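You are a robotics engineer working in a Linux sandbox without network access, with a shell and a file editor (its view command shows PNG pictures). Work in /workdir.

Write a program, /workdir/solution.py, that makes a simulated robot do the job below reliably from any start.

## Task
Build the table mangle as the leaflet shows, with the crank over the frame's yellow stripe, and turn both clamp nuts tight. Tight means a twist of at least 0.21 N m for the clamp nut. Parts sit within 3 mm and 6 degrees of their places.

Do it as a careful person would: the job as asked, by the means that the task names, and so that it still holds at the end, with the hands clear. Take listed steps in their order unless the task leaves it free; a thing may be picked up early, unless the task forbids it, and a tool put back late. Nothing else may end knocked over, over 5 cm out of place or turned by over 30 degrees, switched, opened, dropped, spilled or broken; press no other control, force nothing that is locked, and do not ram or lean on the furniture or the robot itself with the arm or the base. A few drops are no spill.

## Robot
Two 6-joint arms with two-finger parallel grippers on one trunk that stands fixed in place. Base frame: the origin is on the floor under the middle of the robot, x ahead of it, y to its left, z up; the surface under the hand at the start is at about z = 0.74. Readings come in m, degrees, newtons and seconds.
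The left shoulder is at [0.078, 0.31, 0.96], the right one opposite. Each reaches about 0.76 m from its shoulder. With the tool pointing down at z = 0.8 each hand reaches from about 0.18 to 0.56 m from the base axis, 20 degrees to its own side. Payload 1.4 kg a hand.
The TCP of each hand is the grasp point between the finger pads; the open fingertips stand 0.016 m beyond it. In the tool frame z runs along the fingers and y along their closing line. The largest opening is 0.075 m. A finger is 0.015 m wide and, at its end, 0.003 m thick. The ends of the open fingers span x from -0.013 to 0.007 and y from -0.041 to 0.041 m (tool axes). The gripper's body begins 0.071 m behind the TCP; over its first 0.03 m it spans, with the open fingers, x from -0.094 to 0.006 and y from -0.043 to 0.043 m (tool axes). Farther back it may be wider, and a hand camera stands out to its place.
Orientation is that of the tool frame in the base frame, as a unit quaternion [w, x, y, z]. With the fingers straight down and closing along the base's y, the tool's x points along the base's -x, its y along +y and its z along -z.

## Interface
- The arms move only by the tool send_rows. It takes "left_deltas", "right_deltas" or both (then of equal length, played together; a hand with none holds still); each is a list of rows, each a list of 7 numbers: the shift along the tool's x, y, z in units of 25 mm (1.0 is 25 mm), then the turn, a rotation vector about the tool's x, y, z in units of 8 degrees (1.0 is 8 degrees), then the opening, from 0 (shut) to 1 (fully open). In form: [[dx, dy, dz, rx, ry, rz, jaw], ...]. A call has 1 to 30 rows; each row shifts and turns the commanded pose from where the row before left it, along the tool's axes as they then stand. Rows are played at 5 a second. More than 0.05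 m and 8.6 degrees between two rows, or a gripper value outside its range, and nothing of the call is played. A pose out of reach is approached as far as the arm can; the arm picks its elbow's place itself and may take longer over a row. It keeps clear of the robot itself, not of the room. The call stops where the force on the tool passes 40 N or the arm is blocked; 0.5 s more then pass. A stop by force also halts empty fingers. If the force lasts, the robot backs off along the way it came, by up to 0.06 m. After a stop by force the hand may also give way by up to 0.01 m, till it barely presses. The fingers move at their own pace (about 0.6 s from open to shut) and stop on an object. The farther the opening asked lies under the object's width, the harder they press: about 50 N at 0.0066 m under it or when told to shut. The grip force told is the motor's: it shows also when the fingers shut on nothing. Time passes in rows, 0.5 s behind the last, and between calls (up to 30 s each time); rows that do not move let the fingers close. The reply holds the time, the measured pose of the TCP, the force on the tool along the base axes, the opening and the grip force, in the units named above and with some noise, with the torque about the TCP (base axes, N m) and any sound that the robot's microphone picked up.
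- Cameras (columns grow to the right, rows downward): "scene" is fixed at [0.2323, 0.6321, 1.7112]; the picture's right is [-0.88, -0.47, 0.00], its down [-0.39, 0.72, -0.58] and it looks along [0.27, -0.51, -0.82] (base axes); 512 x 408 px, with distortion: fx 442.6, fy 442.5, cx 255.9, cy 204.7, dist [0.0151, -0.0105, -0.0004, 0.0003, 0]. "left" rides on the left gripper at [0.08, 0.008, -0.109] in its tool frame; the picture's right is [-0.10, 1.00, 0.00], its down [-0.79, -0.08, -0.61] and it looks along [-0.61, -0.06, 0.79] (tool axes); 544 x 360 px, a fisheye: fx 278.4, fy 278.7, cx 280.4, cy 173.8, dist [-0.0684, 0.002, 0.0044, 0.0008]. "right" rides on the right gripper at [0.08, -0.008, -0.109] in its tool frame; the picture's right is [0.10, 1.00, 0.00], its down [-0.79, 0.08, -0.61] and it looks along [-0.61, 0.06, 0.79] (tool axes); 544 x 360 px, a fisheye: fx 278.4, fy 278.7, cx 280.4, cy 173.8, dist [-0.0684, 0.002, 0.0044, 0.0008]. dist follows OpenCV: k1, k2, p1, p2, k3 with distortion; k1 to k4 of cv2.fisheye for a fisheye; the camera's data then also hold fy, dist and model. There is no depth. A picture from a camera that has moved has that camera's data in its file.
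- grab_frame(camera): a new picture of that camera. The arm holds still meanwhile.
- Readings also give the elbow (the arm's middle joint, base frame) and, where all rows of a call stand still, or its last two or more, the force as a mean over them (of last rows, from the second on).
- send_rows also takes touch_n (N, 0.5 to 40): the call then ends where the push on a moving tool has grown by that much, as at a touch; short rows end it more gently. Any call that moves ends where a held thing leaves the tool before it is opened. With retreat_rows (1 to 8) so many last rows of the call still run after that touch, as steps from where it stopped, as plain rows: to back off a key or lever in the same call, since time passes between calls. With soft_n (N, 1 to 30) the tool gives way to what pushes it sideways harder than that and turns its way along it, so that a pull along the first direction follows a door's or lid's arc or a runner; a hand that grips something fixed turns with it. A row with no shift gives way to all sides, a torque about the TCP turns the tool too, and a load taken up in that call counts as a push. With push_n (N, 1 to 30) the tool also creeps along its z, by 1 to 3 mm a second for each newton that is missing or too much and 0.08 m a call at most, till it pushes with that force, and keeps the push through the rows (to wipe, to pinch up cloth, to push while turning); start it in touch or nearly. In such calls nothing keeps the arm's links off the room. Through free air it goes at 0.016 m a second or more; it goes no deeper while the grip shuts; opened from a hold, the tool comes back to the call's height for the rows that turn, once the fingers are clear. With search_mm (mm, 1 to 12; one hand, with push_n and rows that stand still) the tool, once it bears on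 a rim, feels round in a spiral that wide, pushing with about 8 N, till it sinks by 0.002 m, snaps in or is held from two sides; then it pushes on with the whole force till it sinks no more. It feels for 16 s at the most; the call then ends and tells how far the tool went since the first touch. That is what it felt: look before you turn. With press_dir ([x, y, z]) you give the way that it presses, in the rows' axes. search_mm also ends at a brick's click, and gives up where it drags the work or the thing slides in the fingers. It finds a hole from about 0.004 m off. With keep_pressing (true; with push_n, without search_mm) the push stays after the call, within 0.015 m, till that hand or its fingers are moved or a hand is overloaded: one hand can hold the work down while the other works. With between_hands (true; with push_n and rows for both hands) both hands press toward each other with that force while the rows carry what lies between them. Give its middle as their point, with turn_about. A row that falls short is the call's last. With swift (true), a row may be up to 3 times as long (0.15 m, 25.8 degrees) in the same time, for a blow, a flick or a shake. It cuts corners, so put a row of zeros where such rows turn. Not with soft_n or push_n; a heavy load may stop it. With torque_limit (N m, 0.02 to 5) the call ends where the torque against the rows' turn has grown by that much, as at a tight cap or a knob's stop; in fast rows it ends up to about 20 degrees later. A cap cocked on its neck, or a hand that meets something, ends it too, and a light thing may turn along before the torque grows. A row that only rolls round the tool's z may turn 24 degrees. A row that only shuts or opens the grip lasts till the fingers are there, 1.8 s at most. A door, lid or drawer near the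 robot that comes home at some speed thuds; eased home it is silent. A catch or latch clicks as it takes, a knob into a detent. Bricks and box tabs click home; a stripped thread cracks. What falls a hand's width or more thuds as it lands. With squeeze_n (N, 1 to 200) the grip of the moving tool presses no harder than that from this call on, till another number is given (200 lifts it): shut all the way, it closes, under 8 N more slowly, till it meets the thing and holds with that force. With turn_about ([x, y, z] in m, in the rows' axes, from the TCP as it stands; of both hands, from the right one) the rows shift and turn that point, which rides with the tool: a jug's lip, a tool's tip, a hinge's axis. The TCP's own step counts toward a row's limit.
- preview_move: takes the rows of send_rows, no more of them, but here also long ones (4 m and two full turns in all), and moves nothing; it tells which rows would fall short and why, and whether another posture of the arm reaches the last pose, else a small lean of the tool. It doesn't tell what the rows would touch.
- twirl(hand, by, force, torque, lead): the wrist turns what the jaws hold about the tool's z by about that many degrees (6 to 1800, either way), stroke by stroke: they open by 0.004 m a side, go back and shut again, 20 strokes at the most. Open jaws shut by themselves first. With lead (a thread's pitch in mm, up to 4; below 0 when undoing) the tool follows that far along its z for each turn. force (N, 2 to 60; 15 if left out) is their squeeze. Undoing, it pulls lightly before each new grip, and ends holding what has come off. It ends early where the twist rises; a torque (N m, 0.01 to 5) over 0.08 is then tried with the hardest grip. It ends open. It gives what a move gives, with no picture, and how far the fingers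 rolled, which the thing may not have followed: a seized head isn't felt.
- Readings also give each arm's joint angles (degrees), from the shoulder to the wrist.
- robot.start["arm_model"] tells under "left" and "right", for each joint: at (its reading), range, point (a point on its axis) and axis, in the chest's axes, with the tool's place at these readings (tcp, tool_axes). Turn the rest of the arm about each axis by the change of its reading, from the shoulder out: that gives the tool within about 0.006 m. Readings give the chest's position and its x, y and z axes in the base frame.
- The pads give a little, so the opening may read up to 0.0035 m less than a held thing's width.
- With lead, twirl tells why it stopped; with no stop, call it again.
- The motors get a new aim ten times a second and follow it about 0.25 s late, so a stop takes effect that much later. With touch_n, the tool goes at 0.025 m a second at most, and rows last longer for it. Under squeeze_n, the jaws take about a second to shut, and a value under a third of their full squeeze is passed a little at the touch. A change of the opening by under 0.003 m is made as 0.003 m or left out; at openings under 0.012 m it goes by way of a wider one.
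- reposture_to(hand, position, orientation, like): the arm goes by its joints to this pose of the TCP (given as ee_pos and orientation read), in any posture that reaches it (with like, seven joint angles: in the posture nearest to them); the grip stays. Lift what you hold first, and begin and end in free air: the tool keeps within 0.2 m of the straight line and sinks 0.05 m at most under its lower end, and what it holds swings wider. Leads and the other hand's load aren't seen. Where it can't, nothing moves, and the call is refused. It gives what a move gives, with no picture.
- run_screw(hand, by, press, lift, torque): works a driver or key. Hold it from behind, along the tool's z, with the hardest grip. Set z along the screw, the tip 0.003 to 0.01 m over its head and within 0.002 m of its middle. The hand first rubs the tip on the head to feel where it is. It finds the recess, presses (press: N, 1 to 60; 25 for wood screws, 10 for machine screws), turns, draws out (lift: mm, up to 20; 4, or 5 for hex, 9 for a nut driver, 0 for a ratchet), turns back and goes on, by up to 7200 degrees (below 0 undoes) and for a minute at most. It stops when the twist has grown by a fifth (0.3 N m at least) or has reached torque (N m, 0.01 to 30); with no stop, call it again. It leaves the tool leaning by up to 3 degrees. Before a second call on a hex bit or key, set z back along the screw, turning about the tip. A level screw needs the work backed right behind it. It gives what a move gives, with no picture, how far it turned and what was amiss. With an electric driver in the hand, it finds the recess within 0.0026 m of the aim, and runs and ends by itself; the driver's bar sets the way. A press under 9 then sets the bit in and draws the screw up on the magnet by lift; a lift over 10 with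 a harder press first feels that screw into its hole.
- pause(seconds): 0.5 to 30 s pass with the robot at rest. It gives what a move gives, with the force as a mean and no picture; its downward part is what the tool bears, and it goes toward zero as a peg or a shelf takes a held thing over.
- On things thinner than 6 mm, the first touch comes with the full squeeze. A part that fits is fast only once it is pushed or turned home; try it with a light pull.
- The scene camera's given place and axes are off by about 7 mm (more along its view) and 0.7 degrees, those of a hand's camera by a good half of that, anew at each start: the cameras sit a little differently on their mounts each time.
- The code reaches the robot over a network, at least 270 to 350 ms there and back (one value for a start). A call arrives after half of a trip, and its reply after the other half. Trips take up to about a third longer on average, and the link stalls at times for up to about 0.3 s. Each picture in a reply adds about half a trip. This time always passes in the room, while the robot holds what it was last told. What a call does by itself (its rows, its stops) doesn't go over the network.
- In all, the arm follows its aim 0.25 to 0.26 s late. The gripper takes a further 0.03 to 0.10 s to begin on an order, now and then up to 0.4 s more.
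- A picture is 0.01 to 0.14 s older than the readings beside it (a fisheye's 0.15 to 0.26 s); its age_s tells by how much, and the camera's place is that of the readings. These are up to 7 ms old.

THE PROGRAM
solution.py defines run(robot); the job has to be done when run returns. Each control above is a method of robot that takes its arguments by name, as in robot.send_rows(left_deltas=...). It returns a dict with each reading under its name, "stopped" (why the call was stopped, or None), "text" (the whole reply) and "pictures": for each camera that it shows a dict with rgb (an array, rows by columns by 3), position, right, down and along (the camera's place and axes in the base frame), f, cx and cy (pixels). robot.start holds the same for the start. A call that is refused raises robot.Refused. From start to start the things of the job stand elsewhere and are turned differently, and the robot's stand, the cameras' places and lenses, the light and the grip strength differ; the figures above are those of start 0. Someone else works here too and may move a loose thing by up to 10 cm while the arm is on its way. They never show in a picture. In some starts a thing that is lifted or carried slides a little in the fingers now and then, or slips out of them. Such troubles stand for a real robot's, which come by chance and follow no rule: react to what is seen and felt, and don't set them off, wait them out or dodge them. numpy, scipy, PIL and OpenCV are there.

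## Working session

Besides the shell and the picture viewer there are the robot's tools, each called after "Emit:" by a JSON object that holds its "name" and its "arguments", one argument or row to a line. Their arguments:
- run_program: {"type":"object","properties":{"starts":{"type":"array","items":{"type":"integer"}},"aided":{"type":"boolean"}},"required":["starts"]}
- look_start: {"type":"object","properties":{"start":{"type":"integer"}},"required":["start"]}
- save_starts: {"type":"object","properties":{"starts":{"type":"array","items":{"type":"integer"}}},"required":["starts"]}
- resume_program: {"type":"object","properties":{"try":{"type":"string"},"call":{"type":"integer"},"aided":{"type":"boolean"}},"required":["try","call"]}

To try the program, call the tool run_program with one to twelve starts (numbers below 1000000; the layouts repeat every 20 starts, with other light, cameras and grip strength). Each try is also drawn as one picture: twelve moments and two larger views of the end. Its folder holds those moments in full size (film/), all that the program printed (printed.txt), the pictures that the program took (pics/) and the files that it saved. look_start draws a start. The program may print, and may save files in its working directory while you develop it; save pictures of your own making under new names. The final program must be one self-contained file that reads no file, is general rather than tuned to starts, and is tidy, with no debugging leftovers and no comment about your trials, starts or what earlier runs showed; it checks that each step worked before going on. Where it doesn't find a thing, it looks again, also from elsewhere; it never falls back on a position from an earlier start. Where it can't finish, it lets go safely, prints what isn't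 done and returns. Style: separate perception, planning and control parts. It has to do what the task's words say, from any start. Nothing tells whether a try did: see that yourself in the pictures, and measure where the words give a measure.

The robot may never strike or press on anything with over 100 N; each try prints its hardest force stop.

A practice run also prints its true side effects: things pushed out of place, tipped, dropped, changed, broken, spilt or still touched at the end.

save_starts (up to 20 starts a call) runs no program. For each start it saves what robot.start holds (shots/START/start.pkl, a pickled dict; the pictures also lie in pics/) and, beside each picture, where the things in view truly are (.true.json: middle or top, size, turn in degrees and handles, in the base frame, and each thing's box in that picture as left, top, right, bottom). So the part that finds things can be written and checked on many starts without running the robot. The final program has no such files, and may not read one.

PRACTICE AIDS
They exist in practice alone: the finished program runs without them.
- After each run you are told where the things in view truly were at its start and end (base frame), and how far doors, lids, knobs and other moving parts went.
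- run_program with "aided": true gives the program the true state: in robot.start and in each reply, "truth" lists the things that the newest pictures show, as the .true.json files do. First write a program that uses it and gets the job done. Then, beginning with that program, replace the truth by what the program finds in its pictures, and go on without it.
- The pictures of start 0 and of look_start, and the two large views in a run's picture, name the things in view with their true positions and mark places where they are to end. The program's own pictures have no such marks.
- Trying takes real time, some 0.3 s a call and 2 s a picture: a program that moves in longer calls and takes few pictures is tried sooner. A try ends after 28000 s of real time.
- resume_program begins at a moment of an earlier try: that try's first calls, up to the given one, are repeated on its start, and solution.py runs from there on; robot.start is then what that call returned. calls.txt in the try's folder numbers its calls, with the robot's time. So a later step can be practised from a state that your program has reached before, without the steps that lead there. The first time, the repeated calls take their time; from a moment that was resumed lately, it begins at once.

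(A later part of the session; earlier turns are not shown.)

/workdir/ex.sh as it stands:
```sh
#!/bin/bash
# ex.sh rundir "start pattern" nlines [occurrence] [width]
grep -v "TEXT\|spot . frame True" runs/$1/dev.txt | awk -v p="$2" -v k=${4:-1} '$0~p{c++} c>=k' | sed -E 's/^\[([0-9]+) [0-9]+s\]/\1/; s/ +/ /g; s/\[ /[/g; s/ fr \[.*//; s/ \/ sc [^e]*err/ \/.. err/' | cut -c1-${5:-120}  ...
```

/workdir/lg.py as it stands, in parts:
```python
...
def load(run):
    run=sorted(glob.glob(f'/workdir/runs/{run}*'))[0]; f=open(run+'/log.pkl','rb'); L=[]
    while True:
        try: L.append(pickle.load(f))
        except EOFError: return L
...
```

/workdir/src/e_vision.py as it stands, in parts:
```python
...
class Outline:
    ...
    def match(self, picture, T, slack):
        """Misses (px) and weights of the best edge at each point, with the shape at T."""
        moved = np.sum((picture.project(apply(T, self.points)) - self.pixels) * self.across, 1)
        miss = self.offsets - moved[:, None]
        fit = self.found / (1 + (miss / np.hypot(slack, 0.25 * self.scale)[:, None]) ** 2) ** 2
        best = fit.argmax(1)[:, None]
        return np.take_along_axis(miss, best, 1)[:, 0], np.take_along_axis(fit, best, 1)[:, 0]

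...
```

```bash
cd /workdir && ./ex.sh 035_start28 "fit_part" 75 1 175 | grep -v "jaws\|turn_to\|let_go"
```

```text
76 ===== fit_part drip pan
76 take drip pan left (6, -8, 0) cost 8.1
79 spot l drip pan False sc 0.01 n 349 su 0.1 /.. err [61.4 24.5 0.1]
79 look_around left drip pan
81 spot l drip pan True sc 0.02 n 404 su 1.1 /.. err [62.7 -4.8 -0.6]
82 SETBACK a drip pan has moved
82 ===== fit_part drip pan
82 take drip pan left (6, -8, 0) cost 8.2
84 spot l drip pan True sc 0.43 n 352 su 1.7 /.. err [59.1 -4.7 -0.8]
86 align 1 calls, miss [-0.6 0.4 -0.1]
89 spot l drip pan True sc 0.48 n 310 su 1.8 /.. err [57. -4.3 -0.9]
89 lay_in left left (6, -8, 0) cost 8.2
94 spot l frame False sc 0.18 n 305 su 2.2 /.. err [-0.8 -1.3 0. ]
94 spot l drip pan False sc 0.07 n 314 su 1.3 /.. err [25. -42.2 -35.9]
96 align 2 calls, miss [3.4 -7.1 11.2] [5.4 -7. 15.6]
97 rest [15.3 -10.1 18.2] [13.1 -10.1 24.4]
98 lean [-6.9 -13.9 52.5] [(array([30.6, 11.4, 89. ]), 28, 53)]
99 lean [-35. -18.3 51.8] [(array([12.2, 4.4, 84. ]), 26, 50)]
100 lean [-25.5 -20.9 50.5] [(array([15.2, 4.2, 82. ]), 25, 50)]
103 lean [-24. -10.1 51.4] [(array([18.7, 13. , 89. ]), 31, 54)]
104 lean [-22.9 -8.8 50.9] [(array([18.7, 13. , 89. ]), 31, 53)]
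105 lean [-21.9 -6.6 50.6] [(array([18.8, 15. , 89. ]), 31, 54)]
105 SETBACK the drip pan doesn't come up to its rim
105 put_aside left
105 set_down left left (6, -8, 0) cost 0.2
109 spot l drip pan False sc 0.02 n 315 su 0.4 /.. err [33.5 28.1 -42.1]
114 spot l drip pan True sc 0.42 n 392 su 1.2 /.. err [42.6 27.7 -1.2]
114 check_frame
116 ===== fit_part drip pan
116 take drip pan left (0, -15, 0) cost 0.7
119 spot l drip pan True sc 0.36 n 459 su 1.3 /.. err [37.7 25.5 -2.9]
123 spot l drip pan True sc 0.45 n 374 su 1.5 /.. err [37.5 25.3 -2.5]
123 lay_in left left (0, -15, 0) cost 0.7
128 spot l drip pan False sc 0.05 n 382 su 0.7 /.. err [13.1 -43.4 -17.8]
130 align 2 calls, miss [-25. -2.2 7.1] [-26. -2.2 2.9]
131 STOPPED stopped in row 4 (left hand): the force on the tool passed its limit at 45 N (the readings are from after the stop); the commanded pose is now the measured one
131 SETBACK the left arm was stopped: stopped in row 4 (left hand): the force on the tool passed its limit at 45 N (the readings are from after the stop); the commanded pose i
131 put_aside left
131 set_down left left (0, -15, 0) cost 0.3
134 spot l drip pan False sc 0.03 n 397 su 0.7 /.. err [38.5 27.8 -26.2]
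139 spot l drip pan True sc 0.38 n 476 su 1.2 /.. err [36.9 23.5 -1.9]
139 ===== fit_part drip pan
139 take drip pan left (-8, -11, 0) cost 1.8
141 spot l drip pan True sc 0.53 n 430 su 2.3 /.. err [36. 24.5 -2.7]
143 align 1 calls, miss [0.5 0.3 -1.1]
146 spot l drip pan True sc 0.56 n 331 su 1.4 err [35.9 24.2 -3.6]
146 lay_in left left (-8, -11, 0) cost 1.8
151 spot l drip pan False sc 0.06 n 346 su 1.0 /.. err [17.2 -32.4 -24.3]
153 align 2 calls, miss [6.5 -7. 17.6] [5.3 -7. 19.6]
154 rest [11.4 -9.1 19.7] [11. -9.1 23.9]
155 lean [-6. -9.6 52.8] [(array([23.4, 6.8, 80. ]), 22, 47)]
156 lean [-15. -9.6 52. ] [(array([21.3, 4.9, 79. ]), 21, 45)]
157 lean [-8.1 -12.1 51.8] [(array([21.3, 4.9, 79. ]), 21, 45)]
159 lean [-10.6 -5.5 51.9] [(array([22.4, 7.8, 81. ]), 22, 45)]
160 lean [-10.2 -4.3 51.7] [(array([22.4, 7.8, 81. ]), 22, 45)]
161 lean [-9.8 -3.3 51.5] [(array([22.4, 7.8, 81. ]), 22, 45)]
161 SETBACK the drip pan doesn't come up to its rim
161 put_aside left
161 set_down left left (-8, -11, 0) cost 0.6
164 spot l drip pan False sc 0.07 n 339 su 0.8 /.. err [34.8 -2.7 -27. ]
169 spot l drip pan True sc 0.29 n 469 su 2.2 /.. err [41.7 -4.6 -1.9]
169 ===== fit_part drip pan
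169 take drip pan left (0, -15, 0) cost 4.7
171 spot l drip pan True sc 0.29 n 475 su 2.0 /.. err [32.7 -2.1 -3.4]
```

```bash
cd /workdir && ./ex.sh 035_start18 "fit_part" 16 1 175 | grep -v "jaws\|turn_to\|let_go";  for d in runs/035_start*; do echo $d $(grep -A12 "lay_in" $d/dev.txt | grep "lean" | sed -E 's/.*lean \[([^]]*)\] \[\(array\(\[([^]]*)\].*/[\1|\2]/; s/ +/ /g' | head -6 | tr '\n' ' ') $(grep "DONE drip" $d/dev.txt | sed -E 's/.*array//; s/ +/ /g'); done
```

```text
121 ===== fit_part drip pan
121 ===== carry drip pan left (30, 0, 0) cost 2.3
121 take drip pan left (30, 0, 0) cost 2.3
124 spot l drip pan True sc 0.57 n 218 su 2.4 err [0.8 0.7 0.1]
128 spot l drip pan True sc 0.75 n 290 su 0.7 err [0.4 -0.7 0.7]
128 set_down left left (30, 0, 0) cost 2.3
130 spot l drip pan True sc 0.60 n 288 su 1.4 err [-1.9 1.5 0.1]
135 spot l drip pan True sc 0.41 n 229 su 2.8 /.. err [1.5 0.7 -0.8]
135 take drip pan left (0, -15, 0) cost 1.4
137 spot l drip pan True sc 0.44 n 479 su 2.9 /.. err [2.2 0.2 -1.3]
141 spot l drip pan True sc 0.49 n 374 su 3.2 mo [2.2 -1.2 -1.3 -0.1 -0.8 -0.1] /.. err [0.5 2.3 -2.5]
141 lay_in left left (0, -15, 0) cost 1.4
runs/035_start15 [ 4.9 1.7 31.2| 0.1, 2. , 32. ] ([ 0., -0., 22.]), 0, 0)
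runs/035_start18
runs/035_start19 [11.1 -0.9 34.9| 8. , 0.3, 35. ] [-5.7 -1.5 31. |-0.9, -2. , 32. ] [ 3.9 -2.3 31.8| 1.1, -2. , 32. ] [ 0.9 -7.4 31.4|-0.8, -5. , 32. ] ([-1., -0., 22.]), 0, 0)
runs/035_start21 [ 3.1 -2.9 30.9| 1., -2., 32.] [-6. -0.5 31.6|-1., -2., 32.] [ 3.2 -2.7 31.3| 1., -1., 32.] [-1. -6.3 31.1| 0., -5., 32.] [-2. -7.7 30.7| 0., -5., 32.] ([-1., 0., 22.]), 0, 0)
runs/035_start23 [10.6 -1.3 32. | 1., 0., 32.] [ 1.5 -0.9 31.7|-1., -1., 33.] [10.6 -2. 32.6| 1., -1., 33.] [ 8.8 -8.4 31.1| 1., -6., 33.] ([ 1., -1., 22.]), 0, 0)
runs/035_start28 [ -6.9 -13.9 52.5|30.6, 11.4, 89. ] [-35. -18.3 51.8|12.2, 4.4, 84. ] [-25.5 -20.9 50.5|15.2, 4.2, 82. ] [-24. -10.1 51.4|18.7, 13. , 89. ] [-22.9 -8.8 50.9|18.7, 13. , 89. ] [-21.9 -6.6 50.6|18.8, 15. , 89. ]
runs/035_start29 [ 4.5 -2.8 31.2| 1.1, -3. , 32. ] [-4.4 -1.1 30.9|-0.9, -3. , 32. ] [ 4.3 -3.3 31.4| 1.1, -3. , 32. ] [ 0.8 -7.1 30.5|-0.9, -6. , 32. ] ([-1., -1., 22.]), 0, 0)
runs/035_start31 [ 5.8 -1.1 31. | 1., 1., 33.] [-3.3 0.3 30.6| 0., -1., 33.] [ 6. -1.5 30.8| 1., -1., 32.] [ 2.7 -7.5 30.4| 0.2, -5. , 33. ] ([-0., 1., 22.]), 0, 0)
```

```bash
cd /workdir && cat > s6.py <<'E'
import glob,re,collections
C=collections.Counter(); out=[]
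for f in sorted(glob.glob('runs/03[45]_*/dev.txt')):
    held=False; ctx=''
    for l in open(f):
        m=re.match(r'\[(\d+) \d+s\] +(\S+) (.*)',l)
        if not m: continue
        n,w,rest=m.groups()
        if w in('take','insert','lay_in','set_down','let_go','look_around','=====','put_aside'): ctx=w
        if w=='jaws' and ctx=='take': ctx='lift'
        if w=='jaws' and ctx=='lay_in': ctx='let_go'
        if w=='spot' and ' frame ' not in rest[:10]:
            mm=re.match(r'(\w) (.*?) (True|False) (.*)',rest); kind=mm[2]; C[ctx,mm[3]]+=1
            if mm[3]=='False' and 'start28' not in f: out.append(f'{f[5:16]} {n} {ctx} {mm[1]} {kind} '+re.sub(r' +',' ',re.sub(r' mo \[.*?\]| fr \[.*','',mm[4]))[:100])
print(sorted(C.items())); print('\n'.join(out[:45]))
E
python s6.py
```

```text
[(('=====', 'True'), 55), (('insert', 'False'), 2), (('insert', 'True'), 454), (('lay_in', 'False'), 4), (('lay_in', 'True'), 12), (('let_go', 'False'), 1), (('let_go', 'True'), 263), (('lift', 'True'), 192), (('look_around', 'False'), 6), (('look_around', 'True'), 3), (('set_down', 'False'), 6), (('set_down', 'True'), 70), (('take', 'False'), 5), (('take', 'True'), 209)]
034_start15 106 let_go l clamp nut sc 0.10 n 139 su 2.1 / sc 0.13 n 141 su 3.3 err [ 39.8 -359. 733.6]
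034_start15 391 take l bearing block sc 0.03 n 103 su 0.5 / sc 0.07 n 95 su 4.3 err [-31.4 -54.1 -0.5]
034_start15 393 look_around l bearing block sc 0.03 n 95 su 0.5 / sc 0.07 n 93 su 3.6 err [-31.4 -54.1 -0.5]
034_start15 395 look_around l bearing block sc 0.01 n 90 su 0.4 / sc 0.08 n 98 su 3.7 err [-31.4 -54.1 -0.5]
034_start15 633 take r clamp nut sc 0.02 n 132 su 1.3 / sc 0.04 n 131 su 1.6 err [ 19.1 -355.6 -181.3]
034_start15 635 look_around r clamp nut sc 0.01 n 125 su 0.0 / sc 0.01 n 123 su 1.2 err [ 19.1 -355.6 -181.3]
034_start15 637 look_around r clamp nut sc 0.00 n 113 su 0.2 / sc 0.01 n 113 su 0.3 err [ 19.1 -355.6 -181.3]
034_start17 138 take l drip pan sc 0.34 n 384 su 3.6 / sc 0.37 n 387 su 1.7 err [-0.8 -0.5 0.3]
034_start2/ 273 insert r bearing block sc 0.24 n 46 su 0.4 / sc 0.25 n 35 su 3.2 err [1.5 1.4 0.5]
034_start7/ 40 set_down l bearing block sc 0.23 n 95 su 0.4 / sc 0.21 n 90 su 1.2 err [ 4.1 -0.6 0.2]
035_start21 413 insert l feed board sc 0.32 n 59 su 3.8 / sc 0.00 n 0 su 0.0 err [ 1. 0.3 -1.7]
035_start23 139 set_down l drip pan sc 0.23 n 209 su 3.1 / sc 0.34 n 387 su 1.8 err [ 2. -2.4 -2.4]
035_start29 251 take l rubber spring sc 0.01 n 75 su 0.2 / sc 0.12 n 60 su 5.0 err [57.2 61.5 0.6]
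035_start29 253 look_around l rubber spring sc 0.01 n 64 su 0.1 / sc 0.12 n 57 su 4.0 err [57.2 61.5 0.6]
035_start29 255 look_around l rubber spring sc 0.01 n 47 su 0.1 / sc 0.08 n 46 su 2.7 err [57.2 61.5 0.6]
```

```bash
cd /workdir && cat > s7.py <<'E'
import glob,pickle,numpy as np
for d in sorted(glob.glob('runs/03[245]_*')):
    f=open(d+'/log.pkl','rb'); n=-1; ev=[]; held={}; T=0
    while 1:
        try: name,kw,r=pickle.load(f)
        except EOFError: break
        n+=1
        if name!='send_rows': continue
        for s in('left','right'):
            if s+'_deltas' in kw:
                shut=kw[s+'_deltas'][-1][6]==0
                if shut and s in held and (r[s+'_grip_force']<.5*held[s][1] or abs(r[s+'_finger_gap']-held[s][0])>.002): ev.append(f"{n}@{r['time']:.0f}s w{held[s][0]*1e3:.0f}>{r[s+'_finger_gap']*1e3:.0f} F{r[s+'_grip_force']:.0f} +{r['time']-held[s][2]:.0f}s"); held[s]=(r[s+'_finger_gap'],0,r['time'])
                if shut and s not in held: held[s]=(r[s+'_finger_gap'],r[s+'_grip_force'],r['time'])
                if not shut: held.pop(s,0)
    print(d[5:],n,'; '.join(ev)[:330])
E
python s7.py
```

```text
032_start0 690 
032_start1 270 
032_start10 908 342@1063s w43>44 F0 +2s; 343@1064s w44>0 F12 +1s
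032_start2 237 
032_start3 409 330@998s w43>11 F0 +4s; 331@1000s w11>0 F36 +2s
032_start4 724 
032_start6 224 204@588s w54>31 F0 +280s; 205@590s w31>0 F2 +2s
032_start7 414 148@417s w53>61 F24 +18s
032_start8 340 
032_start9 619 127@375s w53>58 F23 +19s; 600@1853s w28>0 F26 +6s
034_start11 139 
034_start13 686 583@1685s w28>7 F0 +3s; 584@1687s w7>0 F2 +2s
034_start15 819 
034_start17 359 
034_start2 710 
034_start7 625 
035_start15 519 
035_start18 288 144@412s w53>44 F0 +19s; 145@414s w44>7 F0 +2s
035_start19 247 
035_start21 707 
035_start23 365 331@962s w0>0 F0 +2s
035_start28 203 
035_start29 627 
035_start31 605 560@1623s w28>26 F17 +8s; 582@1692s w26>24 F58 +4s; 584@1695s w24>2 F0 +2s
```

```bash
cd /workdir && wc -l src/*.py && cat src/b_kinematics.py
```

```text
   116 src/a_geometry.py
    76 src/b_kinematics.py
   104 src/c_solids.py
   136 src/d_shapes.py
   242 src/e_vision.py
   205 src/f_belief.py
   192 src/g1_ground.py
   151 src/g2_sight.py
   479 src/h_planning.py
   153 src/i_control.py
   607 src/j_job.py
    76 src/x_base.py
    59 src/x_params.py
   228 src/z_dev.py
  2824 total
# ======================================================================================
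# Kinematics of the arms (joint angles in degrees)
# ======================================================================================

SIDES = {"left": 1, "right": -1}
TABLE = 0.74
DOWN = np.diag([-1.0, 1.0, -1.0])
JOINT_AXES = np.array([[0, 0, 1], [0, 1, 0], [0, 1, 0], [0, 1, 0], [1, 0, 0], [0, 0, 1]], float)
JOINT_POINTS = np.array([[0, 0, 0], [0.02, 0, 0], [0.02, 0, 0.264], [0.265, 0, 0.324],
                         [0.265, 0, 0.25], [0.265, 0, 0.2147]])
JOINT_REST = np.array([0, 0, 90, 90, 0, 0.0])
JOINT_LOW = np.array([-120, -88, 0, -88, -88, -118.0])
JOINT_HIGH = np.array([120, 118, 175, 88, 88, 118.0])
TOOL_AT_REST = pose(DOWN, (0.221, 0, 0.0837))
WRIST_IN_TOOL = np.array([-0.044, 0, -0.1663])
UPPER_ARM, FOREARM, FOREARM_BEND = 0.264, math.hypot(0.245, 0.06), math.atan2(0.06, 0.245)


def arm_base(side):
    return np.array([0.06, 0.3 * SIDES[side], 0.96])


def tool_axes(yaw, tilt=0.0, roll=0.0):
    """Fingers down with the camera behind them, then tilted forward and turned."""
    return rz(yaw) @ ry(-tilt) @ rx(roll) @ DOWN


def links(side, q):
    """How each of the six links is displaced from the posture of rest."""
    T, chain = pose(None, arm_base(side)), []
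    for axis, point, angle in zip(JOINT_AXES, JOINT_POINTS, np.radians(q - JOINT_REST)):
        R = rot(axis * angle)
        T = T @ pose(R, point - R @ point)
        chain.append(T)
    return np.array(chain)


def forward(side, q):
    return links(side, q)[-1] @ TOOL_AT_REST


def joint_twists(side, q, about=(0, 0, 0)):
    """Columns: the velocity of a point and the turn that each joint gives, per radian."""
    chain = links(side, q)
    axes = np.einsum("jab,jb->ja", chain[:, :3, :3], JOINT_AXES)
    points = np.einsum("jab,jb->ja", chain[:, :3, :3], JOINT_POINTS) + chain[:, :3, 3]
    return np.c_[np.cross(axes, np.asarray(about) - points), axes].T


def inverse(side, T):
    """Joint angles for a pose of the tool, or None if it is too far away."""
    x, y, z = T[:3, 3] + T[:3, :3] @ WRIST_IN_TOOL - arm_base(side)
    swing = math.degrees(math.atan2(y, x))
    R = rz(-swing) @ T[:3, :3]
    sway = math.degrees(math.asin(min(1.0, max(-1.0, R[1, 2]))))
    pitch = math.atan2(-R[0, 2], -R[2, 2])
    rest = (ry(math.degrees(pitch)) @ rx(sway)).T @ R @ DOWN
    out, up = math.hypot(x, y) - 0.02 + 0.074 * math.sin(pitch), z + 0.074 * math.cos(pitch)
    cosine = (out ** 2 + up ** 2 - UPPER_ARM ** 2 - FOREARM ** 2) / (2 * UPPER_ARM * FOREARM)
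    if abs(cosine) > 1:
        return None
    bend = math.acos(cosine)
    shoulder = math.atan2(out, up) - math.atan2(FOREARM * math.sin(bend), UPPER_ARM + FOREARM * cosine)
    elbow = bend + FOREARM_BEND
    return np.array([swing, *np.degrees([shoulder, elbow, math.pi + pitch - shoulder - elbow]),
                     sway, heading(rest)])


def joint_room(q):
    """Degrees left to the nearest end of a joint's range, or millimetres to the end of the reach."""
    if q is None:
        return -math.inf
    slack = (UPPER_ARM + FOREARM) / MM * (1 - math.cos((math.radians(q[2]) - FOREARM_BEND) / 2))
    return min(np.min(q - JOINT_LOW), np.min(JOINT_HIGH - q), slack)
```

```bash
cd /workdir && cat src/j_job.py
```

```text
# ======================================================================================
# The job
# ======================================================================================

# Where the left camera looks from, and its tool's yaw and tilt; the right one mirrors them.
SURVEY_VIEWS = [((0.22, 0.30, 1.12), -35, -5), ((0.27, 0.12, 1.11), -10, 0), ((0.33, 0.24, 1.11), -85, -10),
                ((0.44, 0.38, 1.07), -70, 10), ((0.26, 0.30, 1.10), 45, -5), ((0.20, 0.38, 1.12), 0, -10)]
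AT_REST = np.array([28, 0, 86, 78, 0, 0.0])
PATIENCE = 7
HAUL_FORCE, RUB_FORCE = 13, 3
RUB_RADII = np.array([1.5, 4.5, 6, 7.5, 9, 10.5, 12]) * MM
TIGHT = 0.30


def seated(kind, T, seat):
    """The pose at the seat that is nearest to T among those that are as good as the seat itself."""
    if kind.spin is None:
        ways = [seat @ turn for _, turn in variants(kind)]
        return min(ways, key=lambda way: gap(way, T)[1])
    have, want = T[:3, kind.spin], seat[:3, kind.spin]
    if kind.reversible and have @ want < 0:
        want = -want
    swing = np.cross(have, want)
    return pose(rot(unit(swing) * math.atan2(np.linalg.norm(swing), have @ want)) @ T[:3, :3], seat[:3, 3])


def ends_of(kind):
    return np.array([[kind.ends, 0, 0], [-kind.ends, 0, 0]])


class Job:
    def __init__(self, robot):
        belief = Belief()
        self.arms = [Arm(belief, side, robot.start) for side in SIDES]
        self.drive, self.sight = Drive(robot, self.arms), Sight(robot, belief, self.arms)
        self.frame_placed, self.surveys, self.random = False, 0, np.random.default_rng(0)

    # ---- what is where ----------------------------------------------------------------

    @property
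    def frame(self):
        return self.sight.frame

    def parts(self, *kinds):
        return [thing for thing in self.sight.things if thing.kind in kinds]

    def loose(self):
        """The parts that are still to be fitted, in the leaflet's order."""
        return [part for kind in STEPS for part in self.parts(kind) if part.parent is not self.frame]

    def room(self, *without):
        bodies = [thing.body for thing in self.sight.things if thing not in without and not thing.lost]
        return Room(self.sight.ground, bodies + [(UNSEEN, np.eye(4))] * self.frame.lost)

    def seat_room(self, kind, F):
        """The frame at F with the parts that go in before this kind."""
        before = STEPS[:STEPS.index(kind)]
        return Room(self.sight.ground, [(FRAME.shape, F)] + [(k.shape, F @ seat) for k in before for seat in k.seats])

    def share_out_seats(self, F):
        for kind in STEPS:
            parts = sorted(self.parts(kind), key=lambda part: part.pose()[1, 3])
            for part, seat in zip(parts, sorted(kind.seats, key=lambda seat: (F @ seat)[1, 3] - 0.5 * (F @ seat)[0, 3])):
                part.seat = seat

    # ---- moving about -----------------------------------------------------------------

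    def other(self, arm):
        return self.arms[1 - self.arms.index(arm)]

    def room_for(self, arm, *without):
        other = self.other(arm)
        return self.room(arm.held, *without).plus(arm_bodies(other, other.joints.q, other.opening) +
                                                  [(UPPER_ARM_SHAPE, links(other.side, other.joints.q)[1])])

    def path_to(self, arm, H):
        load = arm.held and (arm.held.kind.shape, arm.held.T)
        goal = arm.joints_for(H)
        return joint_room(goal) > 0.5 and plan_path(arm, self.room_for(arm), goal, max(arm.opening, arm.jaw), load)

    def travel(self, arm, H, settle=False):
        """Goes to a pose round whatever is in the way."""
        path = self.path_to(arm, H) or self.withdraw(self.other(arm)) and self.path_to(arm, H)
        if not path:
            raise Setback(f"no way for the {arm.side} arm")
        self.drive.follow(arm, path, settle)

    def withdraw(self, arm):
        """Takes an idle arm out of the way. Returns whether it has moved."""
        rest = arm.tool_at(AT_REST * [SIDES[arm.side], 1, 1, 1, 1, 1])
        path = gap(arm.hand.pose(), rest)[0] > 0.08 and not arm.held and self.path_to(arm, rest)
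        if path:
            self.drive.follow(arm, path)
        return bool(path)

    def rise(self, arm, height):
        self.drive.move(arm, arm.line(shift(z=height) @ arm.hand.pose(), 0.012))

    def turn_to(self, arm, thing, skip=0, T=None):
        """Takes a camera to where it has a good view of a thing. Returns whether it got there."""
        T = thing.pose() if T is None else T
        for H in vantages(arm, thing.kind.shape, T, self.room_for(arm, thing))[skip:skip + 4]:
            path = self.path_to(arm, H)
            if path:
                self.drive.follow(arm, path)
                return True
        return False

    def overview(self):
        """Pictures of the whole table by both hands, from other places each time."""
        pictures = []
        for arm in self.arms:
            self.withdraw(self.other(arm))
            arm.jaw, mirror = 0.05, SIDES[arm.side]
            for (x, y, z), yaw, tilt in SURVEY_VIEWS:
                R = tool_axes(mirror * yaw + self.random.uniform(-12, 12) * bool(self.surveys), tilt)
                path = self.path_to(arm, pose(R, (x, mirror * y, z) - R @ arm.mount[:3, 3]))
                if path:
                    self.drive.follow(arm, path)
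                    pictures.append(self.sight.look(arm, fingers=True))
        self.surveys += 1
        return pictures

    def close_ups(self, thing, T):
        """Pictures of a thing, should it be at T, from two places by the nearer hand."""
        arm = self.arms[int(T[1, 3] < 0)]
        self.withdraw(self.other(arm))
        return [self.sight.look(arm) for skip in (0, 6) if self.turn_to(arm, thing, skip, T)]

    def survey(self):
        """Looks for whatever is missing, and takes a closer look at what is in doubt."""
        pictures = self.overview()
        doubts = self.sight.take_stock(pictures)
        for thing, poses in doubts.items():
            pictures += [picture for T in poses for picture in self.close_ups(thing, T)]
        if doubts:
            for thing in doubts:
                thing.lost = True
            self.sight.take_stock(pictures)

    # ---- taking and leaving parts -----------------------------------------------------

    def look_around(self, arm, thing, wider):
        """Looks for a thing from other places than the present one. Returns whether it is there."""
        return any(self.turn_to(arm, thing, skip) and self.sight.spot(self.sight.look(arm), thing, wider)
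                   for skip in (0, 5))

    def check_frame(self):
        """Makes sure of where the frame stands, from where there is a good view of it."""
        arm = self.arms[int(self.frame.T[1, 3] < 0)]
        self.withdraw(self.other(arm))
        for skip, doubt in ((0, 0), (3, 12)):
            self.frame.loosen(lying(FRAME, self.frame.T, doubt, doubt / 3))
            if self.turn_to(arm, self.frame, skip):
                self.sight.frame_misses = 1
                self.sight.look(arm)
            if not self.sight.frame_misses:
                return
        self.frame.lost = True
        self.frame_placed = any(thing.parent is self.frame for thing in self.sight.things)
        raise Setback("the frame isn't where it was")

    def mind_frame(self, misses=2):
        if self.sight.frame_misses >= misses:
            raise Setback("the frame seems to have moved")

    def take(self, part, transfer):
        kind, before, arm, planned = part.kind, part.pose(), transfer.rig, transfer.take
        hold = inv(upright(kind, before)) @ planned
        part.tried.append((arm, transfer.hold))
        self.withdraw(self.other(arm))
        arm.jaw, arm.hold = kind.width + PLAY_TO_TAKE, transfer.hold
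        self.travel(arm, shift(z=HOVER) @ planned, settle=True)
        if not self.sight.spot(self.sight.look(arm), part, lying(kind, before, 6, 6)):
            part.lost = not self.look_around(arm, part, lying(kind, before, 8, 8))
            if part.lost:
                raise Setback(f"a {kind.name} isn't where it was")
            self.travel(arm, shift(z=HOVER) @ planned, settle=True)
        H = upright(kind, part.pose()) @ hold
        if np.any(np.greater(gap(H, planned), (0.008, 10))):
            raise Setback(f"a {kind.name} has moved")
        self.drive.move(arm, arm.line(H, 0.006, shift(z=HOVER) @ H), settle=True)
        self.drive.align(arm, H, np.zeros((1, 3)), 1.3 * MM, tries=2)
        if gap(arm.hand.pose(), H)[0] > 4 * MM:
            raise Setback(f"the fingers didn't get round a {kind.name}")
        self.drive.set_jaws({arm: 0.0}, squeeze_n=kind.squeeze)
        if abs(arm.opening - kind.width + MM) > 4 * MM:
            raise Setback(f"the fingers didn't close on a {kind.name}")
        part.hand_over(arm.hand, np.zeros((6, 6)))
        part.T[1, 3] = 0
        part.loosen(self.grip_doubt(part, 0.6, 1.5))
        arm.held = part
        self.rise(arm, HOVER)
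        self.check_held(arm)

    @staticmethod
    def grip_doubt(part, millimetres, degrees):
        return in_own_axes(part.kind, part.T[:3, :3].T, spread(millimetres, degrees))

    def check_held(self, arm, watcher=None):
        """Sees how the part sits in the fingers."""
        part = arm.held
        part.loosen(self.grip_doubt(part, 0.25, 0.3))
        if not arm.holds():
            raise Setback(f"a {part.kind.name} slipped out")
        for eye in (arm, watcher) if watcher else (arm,):
            self.sight.spot(self.sight.look(eye), part, self.grip_doubt(part, 4, 7))

    def let_go(self, arm, parent, rise):
        part = arm.held
        self.drive.relax(arm)
        arm.held = None
        self.drive.set_jaws({arm: part.kind.width + PLAY_TO_LEAVE})
        T = part.pose()
        part.put(parent, inv(parent.pose()) @ T if parent else T,
                 in_own_axes(part.kind, np.eye(3), spread(1.5, np.array([2, 1, 1]) if part.kind.ends > 0.05 else 2.5)))
        self.rise(arm, rise)

    def set_down(self, arm, transfer):
        """Leaves the part on the table."""
        part, spot = arm.held, transfer.site.T
        self.travel(arm, shift(z=HOVER) @ transfer.leave)
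        self.check_held(arm)
        T = seated(part.kind, transfer.leave @ part.T, spot)
        T[2, 3] += TABLE - apply(T, part.kind.shape.corners)[:, 2].min()
        self.lower(arm, T @ inv(part.T))
        self.let_go(arm, None, HOVER)
        T = seated(part.kind, part.pose(), pose(rz(heading(part.pose())), (*part.pose()[:2, 3], spot[2, 3])))
        part.put(None, T, lying(part.kind, T, 2, 3))
        part.lost = not self.sight.spot(self.sight.look(arm), part, lying(part.kind, T, 6, 8))

    def put_aside(self, arm):
        """Leaves what the hand holds on the nearest free spot."""
        part = arm.held
        transfer = way_down(arm, part.kind, arm.hold, self.room(part), part.pose()[:3, 3])
        if not transfer:
            raise Setback(f"no place for a {part.kind.name}")
        self.withdraw(self.other(arm))
        self.set_down(arm, transfer)

    def lower(self, arm, H):
        """Goes straight down to H, and a little further so that the part bears lightly."""
        height = arm.hand.pose()[2, 3] - H[2, 3]
        qs = arm.line(shift(z=-3 * MM) @ H, 0.004, shift(z=height) @ H)
        bearing = np.clip(np.arange(len(qs))[::-1] / 3, 0, 1)
        orders = [arm.order_for(q, bearing=share) for q, share in zip(qs, bearing)]
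        self.drive.bear(arm, dithered(orders) + fading(orders[-1], 8, 2.0))

    def rest_on(self, arm, top):
        """Sets the part down lightly on what it meets at about the tool's pose `top`."""
        touch, press = arm.order_for(arm.aim(shift(z=-1.5 * MM) @ top)), arm.order_for(arm.aim(top), -RUB_FORCE * UP)
        self.drive.bear(arm, [*np.linspace(arm.order, touch, 4)[1:], *dithered(np.linspace(touch, press, 5)[1:]),
                              *fading(press, 3, 2.0)])

    def rub(self, arm, top, radii, settle=False):
        """Rubs the part round on what it rests on. Friction keeps it well inside the ordered radii."""
        middle, push, spiral = (top @ arm.held.T)[:3, 3], -RUB_FORCE * UP, []
        for radius, angle in zip(np.linspace(*radii, 12), np.arange(12) * 30 + radii[0] / MM * 240):
            sway = pose(rz(radius / 0.0065 * math.sin(math.radians(1.6 * angle))), radius * rz(angle)[0] + middle)
            spiral.append(arm.order_for(arm.aim(sway @ shift(*-middle) @ top), push))
        self.drive.bear(arm, dithered(spiral) + (fading(arm.order_for(arm.aim(top), push), 6, 2.0) if settle else []))

    def slide_down(self, arm, H):
        """Lowers a part that has entered its seat to H, in stages. Returns False where it catches."""
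        height = arm.hand.pose()[2, 3] - H[2, 3]
        for stage in np.linspace(height, 3 * MM, int((height + 0.02) / 0.03) + 1)[1:]:
            qs = arm.line(shift(z=stage) @ H, 0.003, shift(z=arm.hand.pose()[2, 3] - H[2, 3]) @ H)
            self.drive.bear(arm, dithered([arm.order_for(q) for q in qs]) + fading(arm.order_for(qs[-1]), 6, 2.0))
            if arm.hand.pose()[2, 3] - H[2, 3] > stage + 6 * MM:
                return False
        self.rest_on(arm, H)
        self.rub(arm, H, (4 * MM, 3 * MM), settle=True)
        return True

    def offset_from_seat(self, part):
        """How far each end of the part is from its place: sideways and upward."""
        T = inv(self.frame.pose()) @ part.pose()
        miss = apply(T, ends_of(part.kind)) - apply(seated(part.kind, T, part.seat), ends_of(part.kind))
        return np.linalg.norm(miss[:, :2], axis=1).max(), miss[:, 2].max()

    def bring_over(self, arm, transfer, watcher):
        """Lines the part up just above where it goes in. Returns the tool's pose with it seated."""
        part, kind = arm.held, arm.held.kind
        for tolerance in (1.2 * MM, 2.5 * MM, 2.5 * MM):
            self.check_held(arm, watcher)
            self.mind_frame()
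            H = seated(kind, transfer.leave @ part.T, self.frame.pose() @ part.seat) @ inv(part.T)
            over = shift(z=kind.entry - part.seat[2, 3] + 3.5 * MM) @ H
            if not self.drive.align(arm, over, apply(part.T, ends_of(kind)), tolerance, tries=2):
                break
        return H

    def feel_in(self, arm, H):
        """Rubs the part on the rim of its seat and follows it down. Returns whether it went in."""
        part = arm.held
        ends, rim = apply(part.T, ends_of(part.kind)), shift(z=part.kind.entry - part.seat[2, 3]) @ H
        self.rest_on(arm, rim)
        for radii in (*zip(RUB_RADII, RUB_RADII[1:]), (RUB_RADII[-1], 3 * MM), None):
            miss = apply(arm.hand.pose(), ends) - apply(rim, ends)
            if np.linalg.norm(miss[:, :2], axis=1).max() > 9 * MM:
                break
            if miss[:, 2].max() < -2.5 * MM and miss[:, 2].mean() < -3.5 * MM:
                return self.slide_down(arm, shift(*miss.mean(0) * [0.6, 0.6, 0]) @ H)
            if radii:
                self.rub(arm, rim, radii)
        return False

    def lean_on(self, arm, H, force):
        """Pushes sideways from H, bearing down a little. Returns where the held part comes to rest."""
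        order = arm.order_for(arm.aim(H), force - RUB_FORCE * UP)
        self.drive.bear(arm, dithered(np.linspace(arm.order, order, 7)[1:]) + fading(order, 6, 2.0))
        return arm.held.pose()[:3, 3]

    def lay_in(self, arm, transfer):
        """Sets the pan's near edge into the recess, centres it there by feel and lets it tip in."""
        pan, F = arm.held, self.frame.pose()
        along, inward = F[:3, 0], F[:3, 1] * np.sign(F[0, 1])
        self.travel(arm, shift(z=transfer.site.rise) @ transfer.leave, settle=True)
        self.check_held(arm)
        self.mind_frame()
        H = shift(*7 * MM * inward) @ seated(PAN, transfer.leave @ pan.T, transfer.site.T) @ inv(pan.T)
        self.drive.align(arm, shift(z=9 * MM) @ H, apply(pan.T, ends_of(PAN)), 2.5 * MM, tries=2)
        self.rest_on(arm, H)
        stops = [self.lean_on(arm, shift(*way * 6 * MM * along) @ H, way * 5 * along) @ along for way in (1, -1, 1)]
        middle = np.mean(stops[1:]) - (H @ pan.T)[:3, 3] @ along
        if not 2 * MM < stops[2] - stops[1] < 13 * MM:
            raise Setback("the drip pan doesn't go in")
        H = shift(*middle * along) @ H
        self.drive.move(arm, arm.line(shift(z=2.5 * MM) @ H, 0.003), settle=True)
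        H = shift(*-7 * MM * inward) @ H
        if not any((self.lean_on(arm, H, -force * inward) - (H @ pan.T)[:3, 3]) @ inward < 0.5 * MM for force in (4, 6, 8)):
            raise Setback("the drip pan doesn't come up to its rim")
        self.drive.relax(arm)
        arm.held = None
        self.drive.set_jaws({arm: FULL_OPENING})
        pan.put(self.frame, pan.seat, lying(PAN, pan.seat, 1.5, 1))
        self.rise(arm, 0.04)

    def insert(self, arm, transfer):
        """Lowers the part into its seat. If a long one catches, the other hand comes to watch."""
        part, kind = arm.held, arm.held.kind
        above, watcher = shift(z=transfer.site.rise) @ transfer.leave, None
        self.travel(arm, above, settle=True)
        for attempt in range(4):
            if attempt and not kind.small and self.turn_to(self.other(arm), part, skip=attempt - 1):
                watcher = self.other(arm)
            if self.feel_in(arm, self.bring_over(arm, transfer, watcher)):
                self.check_held(arm, watcher)
                sideways, height = self.offset_from_seat(part)
                if sideways < 3.5 * MM and height < 3 * MM:
                    return self.let_go(arm, self.frame, transfer.site.rise + 0.015)
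            self.frame.loosen(lying(FRAME, self.frame.T, 0.5, 0.2))
            self.drive.move(arm, dithered(arm.line(above, 0.004)), settle=True)
        raise Setback(f"a {kind.name} doesn't go in")

    def confirm(self, arm, part):
        """Sees that a part which was let go sits in its seat. Otherwise it counts as loose again."""
        wider = in_own_axes(part.kind, np.eye(3), spread(4, 4))
        for skip in (None, 0, 5):
            if skip is None or self.turn_to(arm, part, skip):
                picture = self.sight.look(arm)
                with part.belief.on_trial():
                    sits = self.sight.spot(picture, part, wider) and max(self.offset_from_seat(part)) < 3.3 * MM
                if sits:
                    return self.sight.spot(picture, part, wider)
        part.lost = not self.sight.spot(picture, part, wider)
        part.hand_over(None, wider / 16)
        raise Setback(f"a {part.kind.name} doesn't sit in its place")

    # ---- the nuts ---------------------------------------------------------------------

    def round_nut(self, arm, nut, tilt, yaws, push=0.0):
        """Orders that take the tool through these yaws on a nut, which keeps to its stud."""
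        centre = apply(self.frame.pose(), [*nut.seat[:2, 3], max(nut.T[2, 3], NUT_HOME) + 4.5 * MM])
        return [arm.order_for(arm.aim(hold_at(centre, tilt, yaw)), -push * UP) for yaw in yaws]

    def grip_nut(self, arm, nut, tilt, yaws, squeeze):
        """Swings the open fingers through the yaws and shuts them on the nut."""
        orders = self.round_nut(arm, nut, tilt, yaws)
        self.drive.bear(arm, orders + fading(orders[-1], 4, 2.0))
        self.drive.set_jaws({arm: 0.0}, squeeze_n=squeeze)
        if abs(arm.opening - NUT.width) > 3 * MM:
            raise Setback("the fingers didn't close on a clamp nut")

    def leave_nut(self, arm):
        self.drive.relax(arm)
        self.drive.set_jaws({arm: NUT.width + PLAY_TO_TAKE})

    def wrench(self, arm, nut, tilt, yaws, idle):
        """Turns the gripped nut on by small steps. Returns the last yaw and whether it is tight."""
        yaw, twists = yaws[0], [0.0, 0.0]
        while yaw > yaws[-1] and min(twists[-2:]) < TIGHT:
            step = 15 if max(twists[-2:]) < 0.08 else np.clip((TIGHT - twists[-1]) / 0.03, 2, 8)
            yaw = max(yaw - step, yaws[-1])
            self.drive.bear(arm, self.round_nut(arm, nut, tilt, [yaw] * 2, push=1))
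            twists.append(self.drive.twist(arm) - idle)
        return yaw, min(twists[-2:]) >= TIGHT

    def tighten(self, nut):
        """Runs a nut down its stud with a light grip, and pulls it tight with a hard one."""
        centre = apply(self.frame.pose(), [*nut.seat[:2, 3], NUT_HOME + 4.5 * MM])
        arm, tilt, yaws = max(((arm, tilt, stroke(arm, centre, tilt, self.room(nut)))
                               for tilt in (20, 30, 12) for arm in self.arms), key=lambda way: min(len(way[2]), 22))
        if len(yaws) < 8:
            raise Setback("no room to turn a clamp nut")
        self.withdraw(self.other(arm))
        arm.jaw = NUT.width + PLAY_TO_TAKE
        self.travel(arm, hold_at(centre + 0.03 * UP, tilt, yaws[0]), settle=True)
        self.see_nut(arm, nut)
        self.drive.move(arm, arm.line(hold_at(centre + (nut.T[2, 3] - NUT_HOME) * UP, tilt, yaws[0]), 0.006))
        yaw, idle, tight = yaws[0], [0.04], False
        for count in range(1, 12 * 48 // len(yaws)):
            running = nut.T[2, 3] > NUT_HOME + 1.3 * MM and idle[-1] < 0.15
            self.grip_nut(arm, nut, tilt, [back for back in yaws[::-1] if back >= yaw], 18 if running else 200)
            if running:
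                self.drive.bear(arm, self.round_nut(arm, nut, tilt, yaws[:1] + yaws + yaws[-1:], push=2.5))
                yaw, idle = yaws[-1], idle + [self.drive.twist(arm)]
            else:
                yaw, tight = self.wrench(arm, nut, tilt, yaws, np.clip(np.median(idle), 0.02, 0.1))
                idle.append(0.04)
            self.leave_nut(arm)
            nut.T = shift(z=-NUT_PITCH * (yaws[0] - yaw) / 360) @ nut.T
            if tight:
                break
            if count % 5 == 0:
                self.see_nut(arm, nut)
        self.rise(arm, 0.03)
        self.see_nut(arm, nut)
        if not tight or nut.T[2, 3] > NUT_HOME + 3 * MM:
            raise Setback("a clamp nut doesn't run down and get tight")
        nut.tight = True

    def see_nut(self, arm, nut):
        nut.loosen(in_own_axes(NUT, np.eye(3), spread(np.array([0.3, 0.3, 1.0]), 0.3)))
        self.sight.spot(self.sight.look(arm), nut)

    # ---- the frame --------------------------------------------------------------------

    def pull(self, pull):
        """Slides the frame by its wings."""
        arms = list(pull.grips)
        for arm in self.arms:
            self.withdraw(arm)
        for arm, G in pull.grips.items():
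            arm.jaw = WING_PLAY
            self.travel(arm, shift(z=HOVER) @ self.frame.pose() @ G, settle=True)
            self.sight.look(arm)
            self.mind_frame(misses=1 if gap(self.frame.pose(), pull.poses[0])[0] < 0.015 else 0)
            self.drive.move(arm, arm.line(self.frame.pose() @ G, 0.008), settle=True)
        self.drive.set_jaws({arm: 0.0 for arm in arms}, squeeze_n=200)
        if all(abs(arm.opening - 0.0135) < 4 * MM for arm in arms):
            self.haul(pull)
        self.drive.set_jaws({arm: WING_PLAY for arm in arms})
        for arm in arms:
            self.rise(arm, HOVER)
        for arm in arms:
            self.sight.look(arm)
        self.check_frame()

    def haul(self, pull):
        """Pulls back and upward, so that the force passes near the soft joints of the wrists."""
        grips = {arm: inv(self.frame.pose()) @ arm.hand.pose() for arm in pull.grips}
        poses = [T for a, b in zip(pull.poses, pull.poses[1:]) for T in (blend(a, b, 0.5), b)]
        orders = {}
        for arm, G in grips.items():
            ahead = unit(np.gradient([(F @ G)[:3, 3] for F in poses], axis=0))
            qs = [arm.order_for(arm.aim(F @ G), HAUL_FORCE * (way + 0.7 * UP)) for F, way in zip(poses, ahead)]
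            orders[arm] = list(np.linspace(arm.order, qs[0], 8)[1:]) + qs + [qs[-1]] * 3
        self.drive.play(orders)
        self.drive.relax(*grips)
        guesses = [arm.hand.pose() @ inv(G) for arm, G in grips.items()]
        T = blend(guesses[0], guesses[-1], 0.5)
        T = pose(rz(heading(T)), (*T[:2, 3], self.frame.T[2, 3]))
        self.frame.put(None, T, lying(FRAME, T, 6, 3))

    def carry(self, part, transfer):
        self.take(part, transfer)
        self.set_down(transfer.rig, transfer)
        part.tried.pop()

    def clear_the_way(self, pulls, parts):
        """Puts small parts where the frame won't pass and from where they can go straight in.

        Returns a part that is in the way and can't be moved, if there is one."""
        F = pulls[-1].poses[-1] if pulls else self.frame.pose()
        swept = [(FRAME.shape, T) for pull in pulls for T in pull.poses] + [(CRANK_ROOM, F)]
        spare = Ground.distances(~Ground.footprint(swept))
        self.share_out_seats(F)
        for part in sorted(parts, key=lambda part: part.pose()[0, 3]):
            kind, built = part.kind, self.seat_room(part.kind, F)
            later = self.room(part).plus(built.obstacles + [(CRANK_ROOM, F)])
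            seat = seat_site(kind, F, part.seat, built)
            straight = direct(self.arms, Site(kind, part.pose(), later), seat)
            in_the_way = Ground.lookup(spare, part.pose()[:2, 3]) < kind.shape.radius + 0.01
            if in_the_way or not straight or straight.cost > 8:
                source = Site(kind, part.pose(), self.room(part), tried=part.tried)
                route = plan_route(self.arms, source, [seat], later, swept)
                if in_the_way and not route:
                    return part
                for transfer in route[:-1] if route else ():
                    self.carry(part, transfer)
        return None

    def place_frame(self):
        movable = self.parts(BLOCK, SPRING, NUT)
        for _ in range(8):
            pulls = plan_pulls(self.arms, self.frame.pose(), self.room(self.frame, *movable))
            stuck = self.clear_the_way(pulls, movable)
            if stuck:
                movable.remove(stuck)
            elif pulls:
                self.pull(pulls[0])
            else:
                return

    # ---- the steps --------------------------------------------------------------------

    def fit_part(self, part):
        kind = part.kind
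        for _ in range(4):
            F = self.frame.pose()
            seat = seat_site(kind, F, part.seat, self.seat_room(kind, F), part.tried)
            source = Site(kind, part.pose(), self.room(part), tried=part.tried)
            if separation(*part.body, *self.frame.body, 0.01) < 4 * MM:
                source.needs = seat.needs
            route = plan_route(self.arms, source, [seat])
            if not route:
                break
            if len(route) == 1:
                arm = route[0].rig
                self.take(part, route[0])
                (self.lay_in if kind is PAN else self.insert)(arm, route[0])
                return self.confirm(arm, part)
            self.carry(part, route[0])
        raise Setback(f"no way to bring a {kind.name}")

    def empty_hands(self):
        for arm in self.arms:
            if arm.held and not arm.holds():
                arm.held.put(None, arm.held.pose(), spread(50, 30))
                arm.held.lost, arm.held = True, None
            if arm.held:
                self.put_aside(arm)
            elif arm.jaw == 0:
                self.drive.relax(arm)
                self.drive.set_jaws({arm: arm.opening + PLAY_TO_TAKE})

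    def next_step(self):
        """Does what comes next on the leaflet. Returns False once nothing is left."""
        self.empty_hands()
        if self.sight.missing():
            self.survey()
            if self.sight.missing():
                raise Setback("not found: " + ", ".join(thing.kind.name for thing in self.sight.missing()))
        if self.sight.frame_misses:
            self.check_frame()
        if not self.frame_placed:
            self.place_frame()
            self.frame_placed = True
        loose, slack = self.loose(), [nut for nut in self.parts(NUT) if not nut.tight]
        if loose:
            self.fit_part(loose[0])
        elif slack:
            self.tighten(slack[0])
        return bool(loose or slack)

    def build(self):
        """Returns what went wrong if the job has to be given up, else None."""
        in_a_row = 0
        while True:
            try:
                if not self.next_step():
                    return None
                in_a_row = 0
            except Setback as setback:
                in_a_row += 1
                if in_a_row == PATIENCE:
                    return setback

    def stand_clear(self):
        """Leaves what the hands hold, if need be on what is right below, and takes them away."""
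        with contextlib.suppress(Setback):
            self.empty_hands()
        for arm in self.arms:
            with contextlib.suppress(Setback):
                if arm.held:
                    H = arm.hand.pose()
                    height = apply(arm.held.pose(), arm.held.kind.shape.corners)[:, 2].min() - TABLE
                    self.drive.play({arm: [arm.order_for(q) for q in arm.line(shift(z=-height) @ H, 0.005)]}, touch_n=8)
                    self.let_go(arm, None, HOVER)
        for arm in self.arms:
            with contextlib.suppress(Setback):
                self.withdraw(arm)

    def left_undone(self):
        return ([f"a {part.kind.name} isn't fitted" for part in self.loose()] +
                ["a clamp nut isn't tight" for nut in self.parts(NUT) if not nut.tight])


def run(robot):
    job = Job(robot)
    trouble = job.build()
    job.stand_clear()
    if trouble:
        print(f"Given up, since {trouble}. Not done: {'; '.join(job.left_undone())}.")
    else:
        print("The mangle is built and both clamp nuts are tight.")
```

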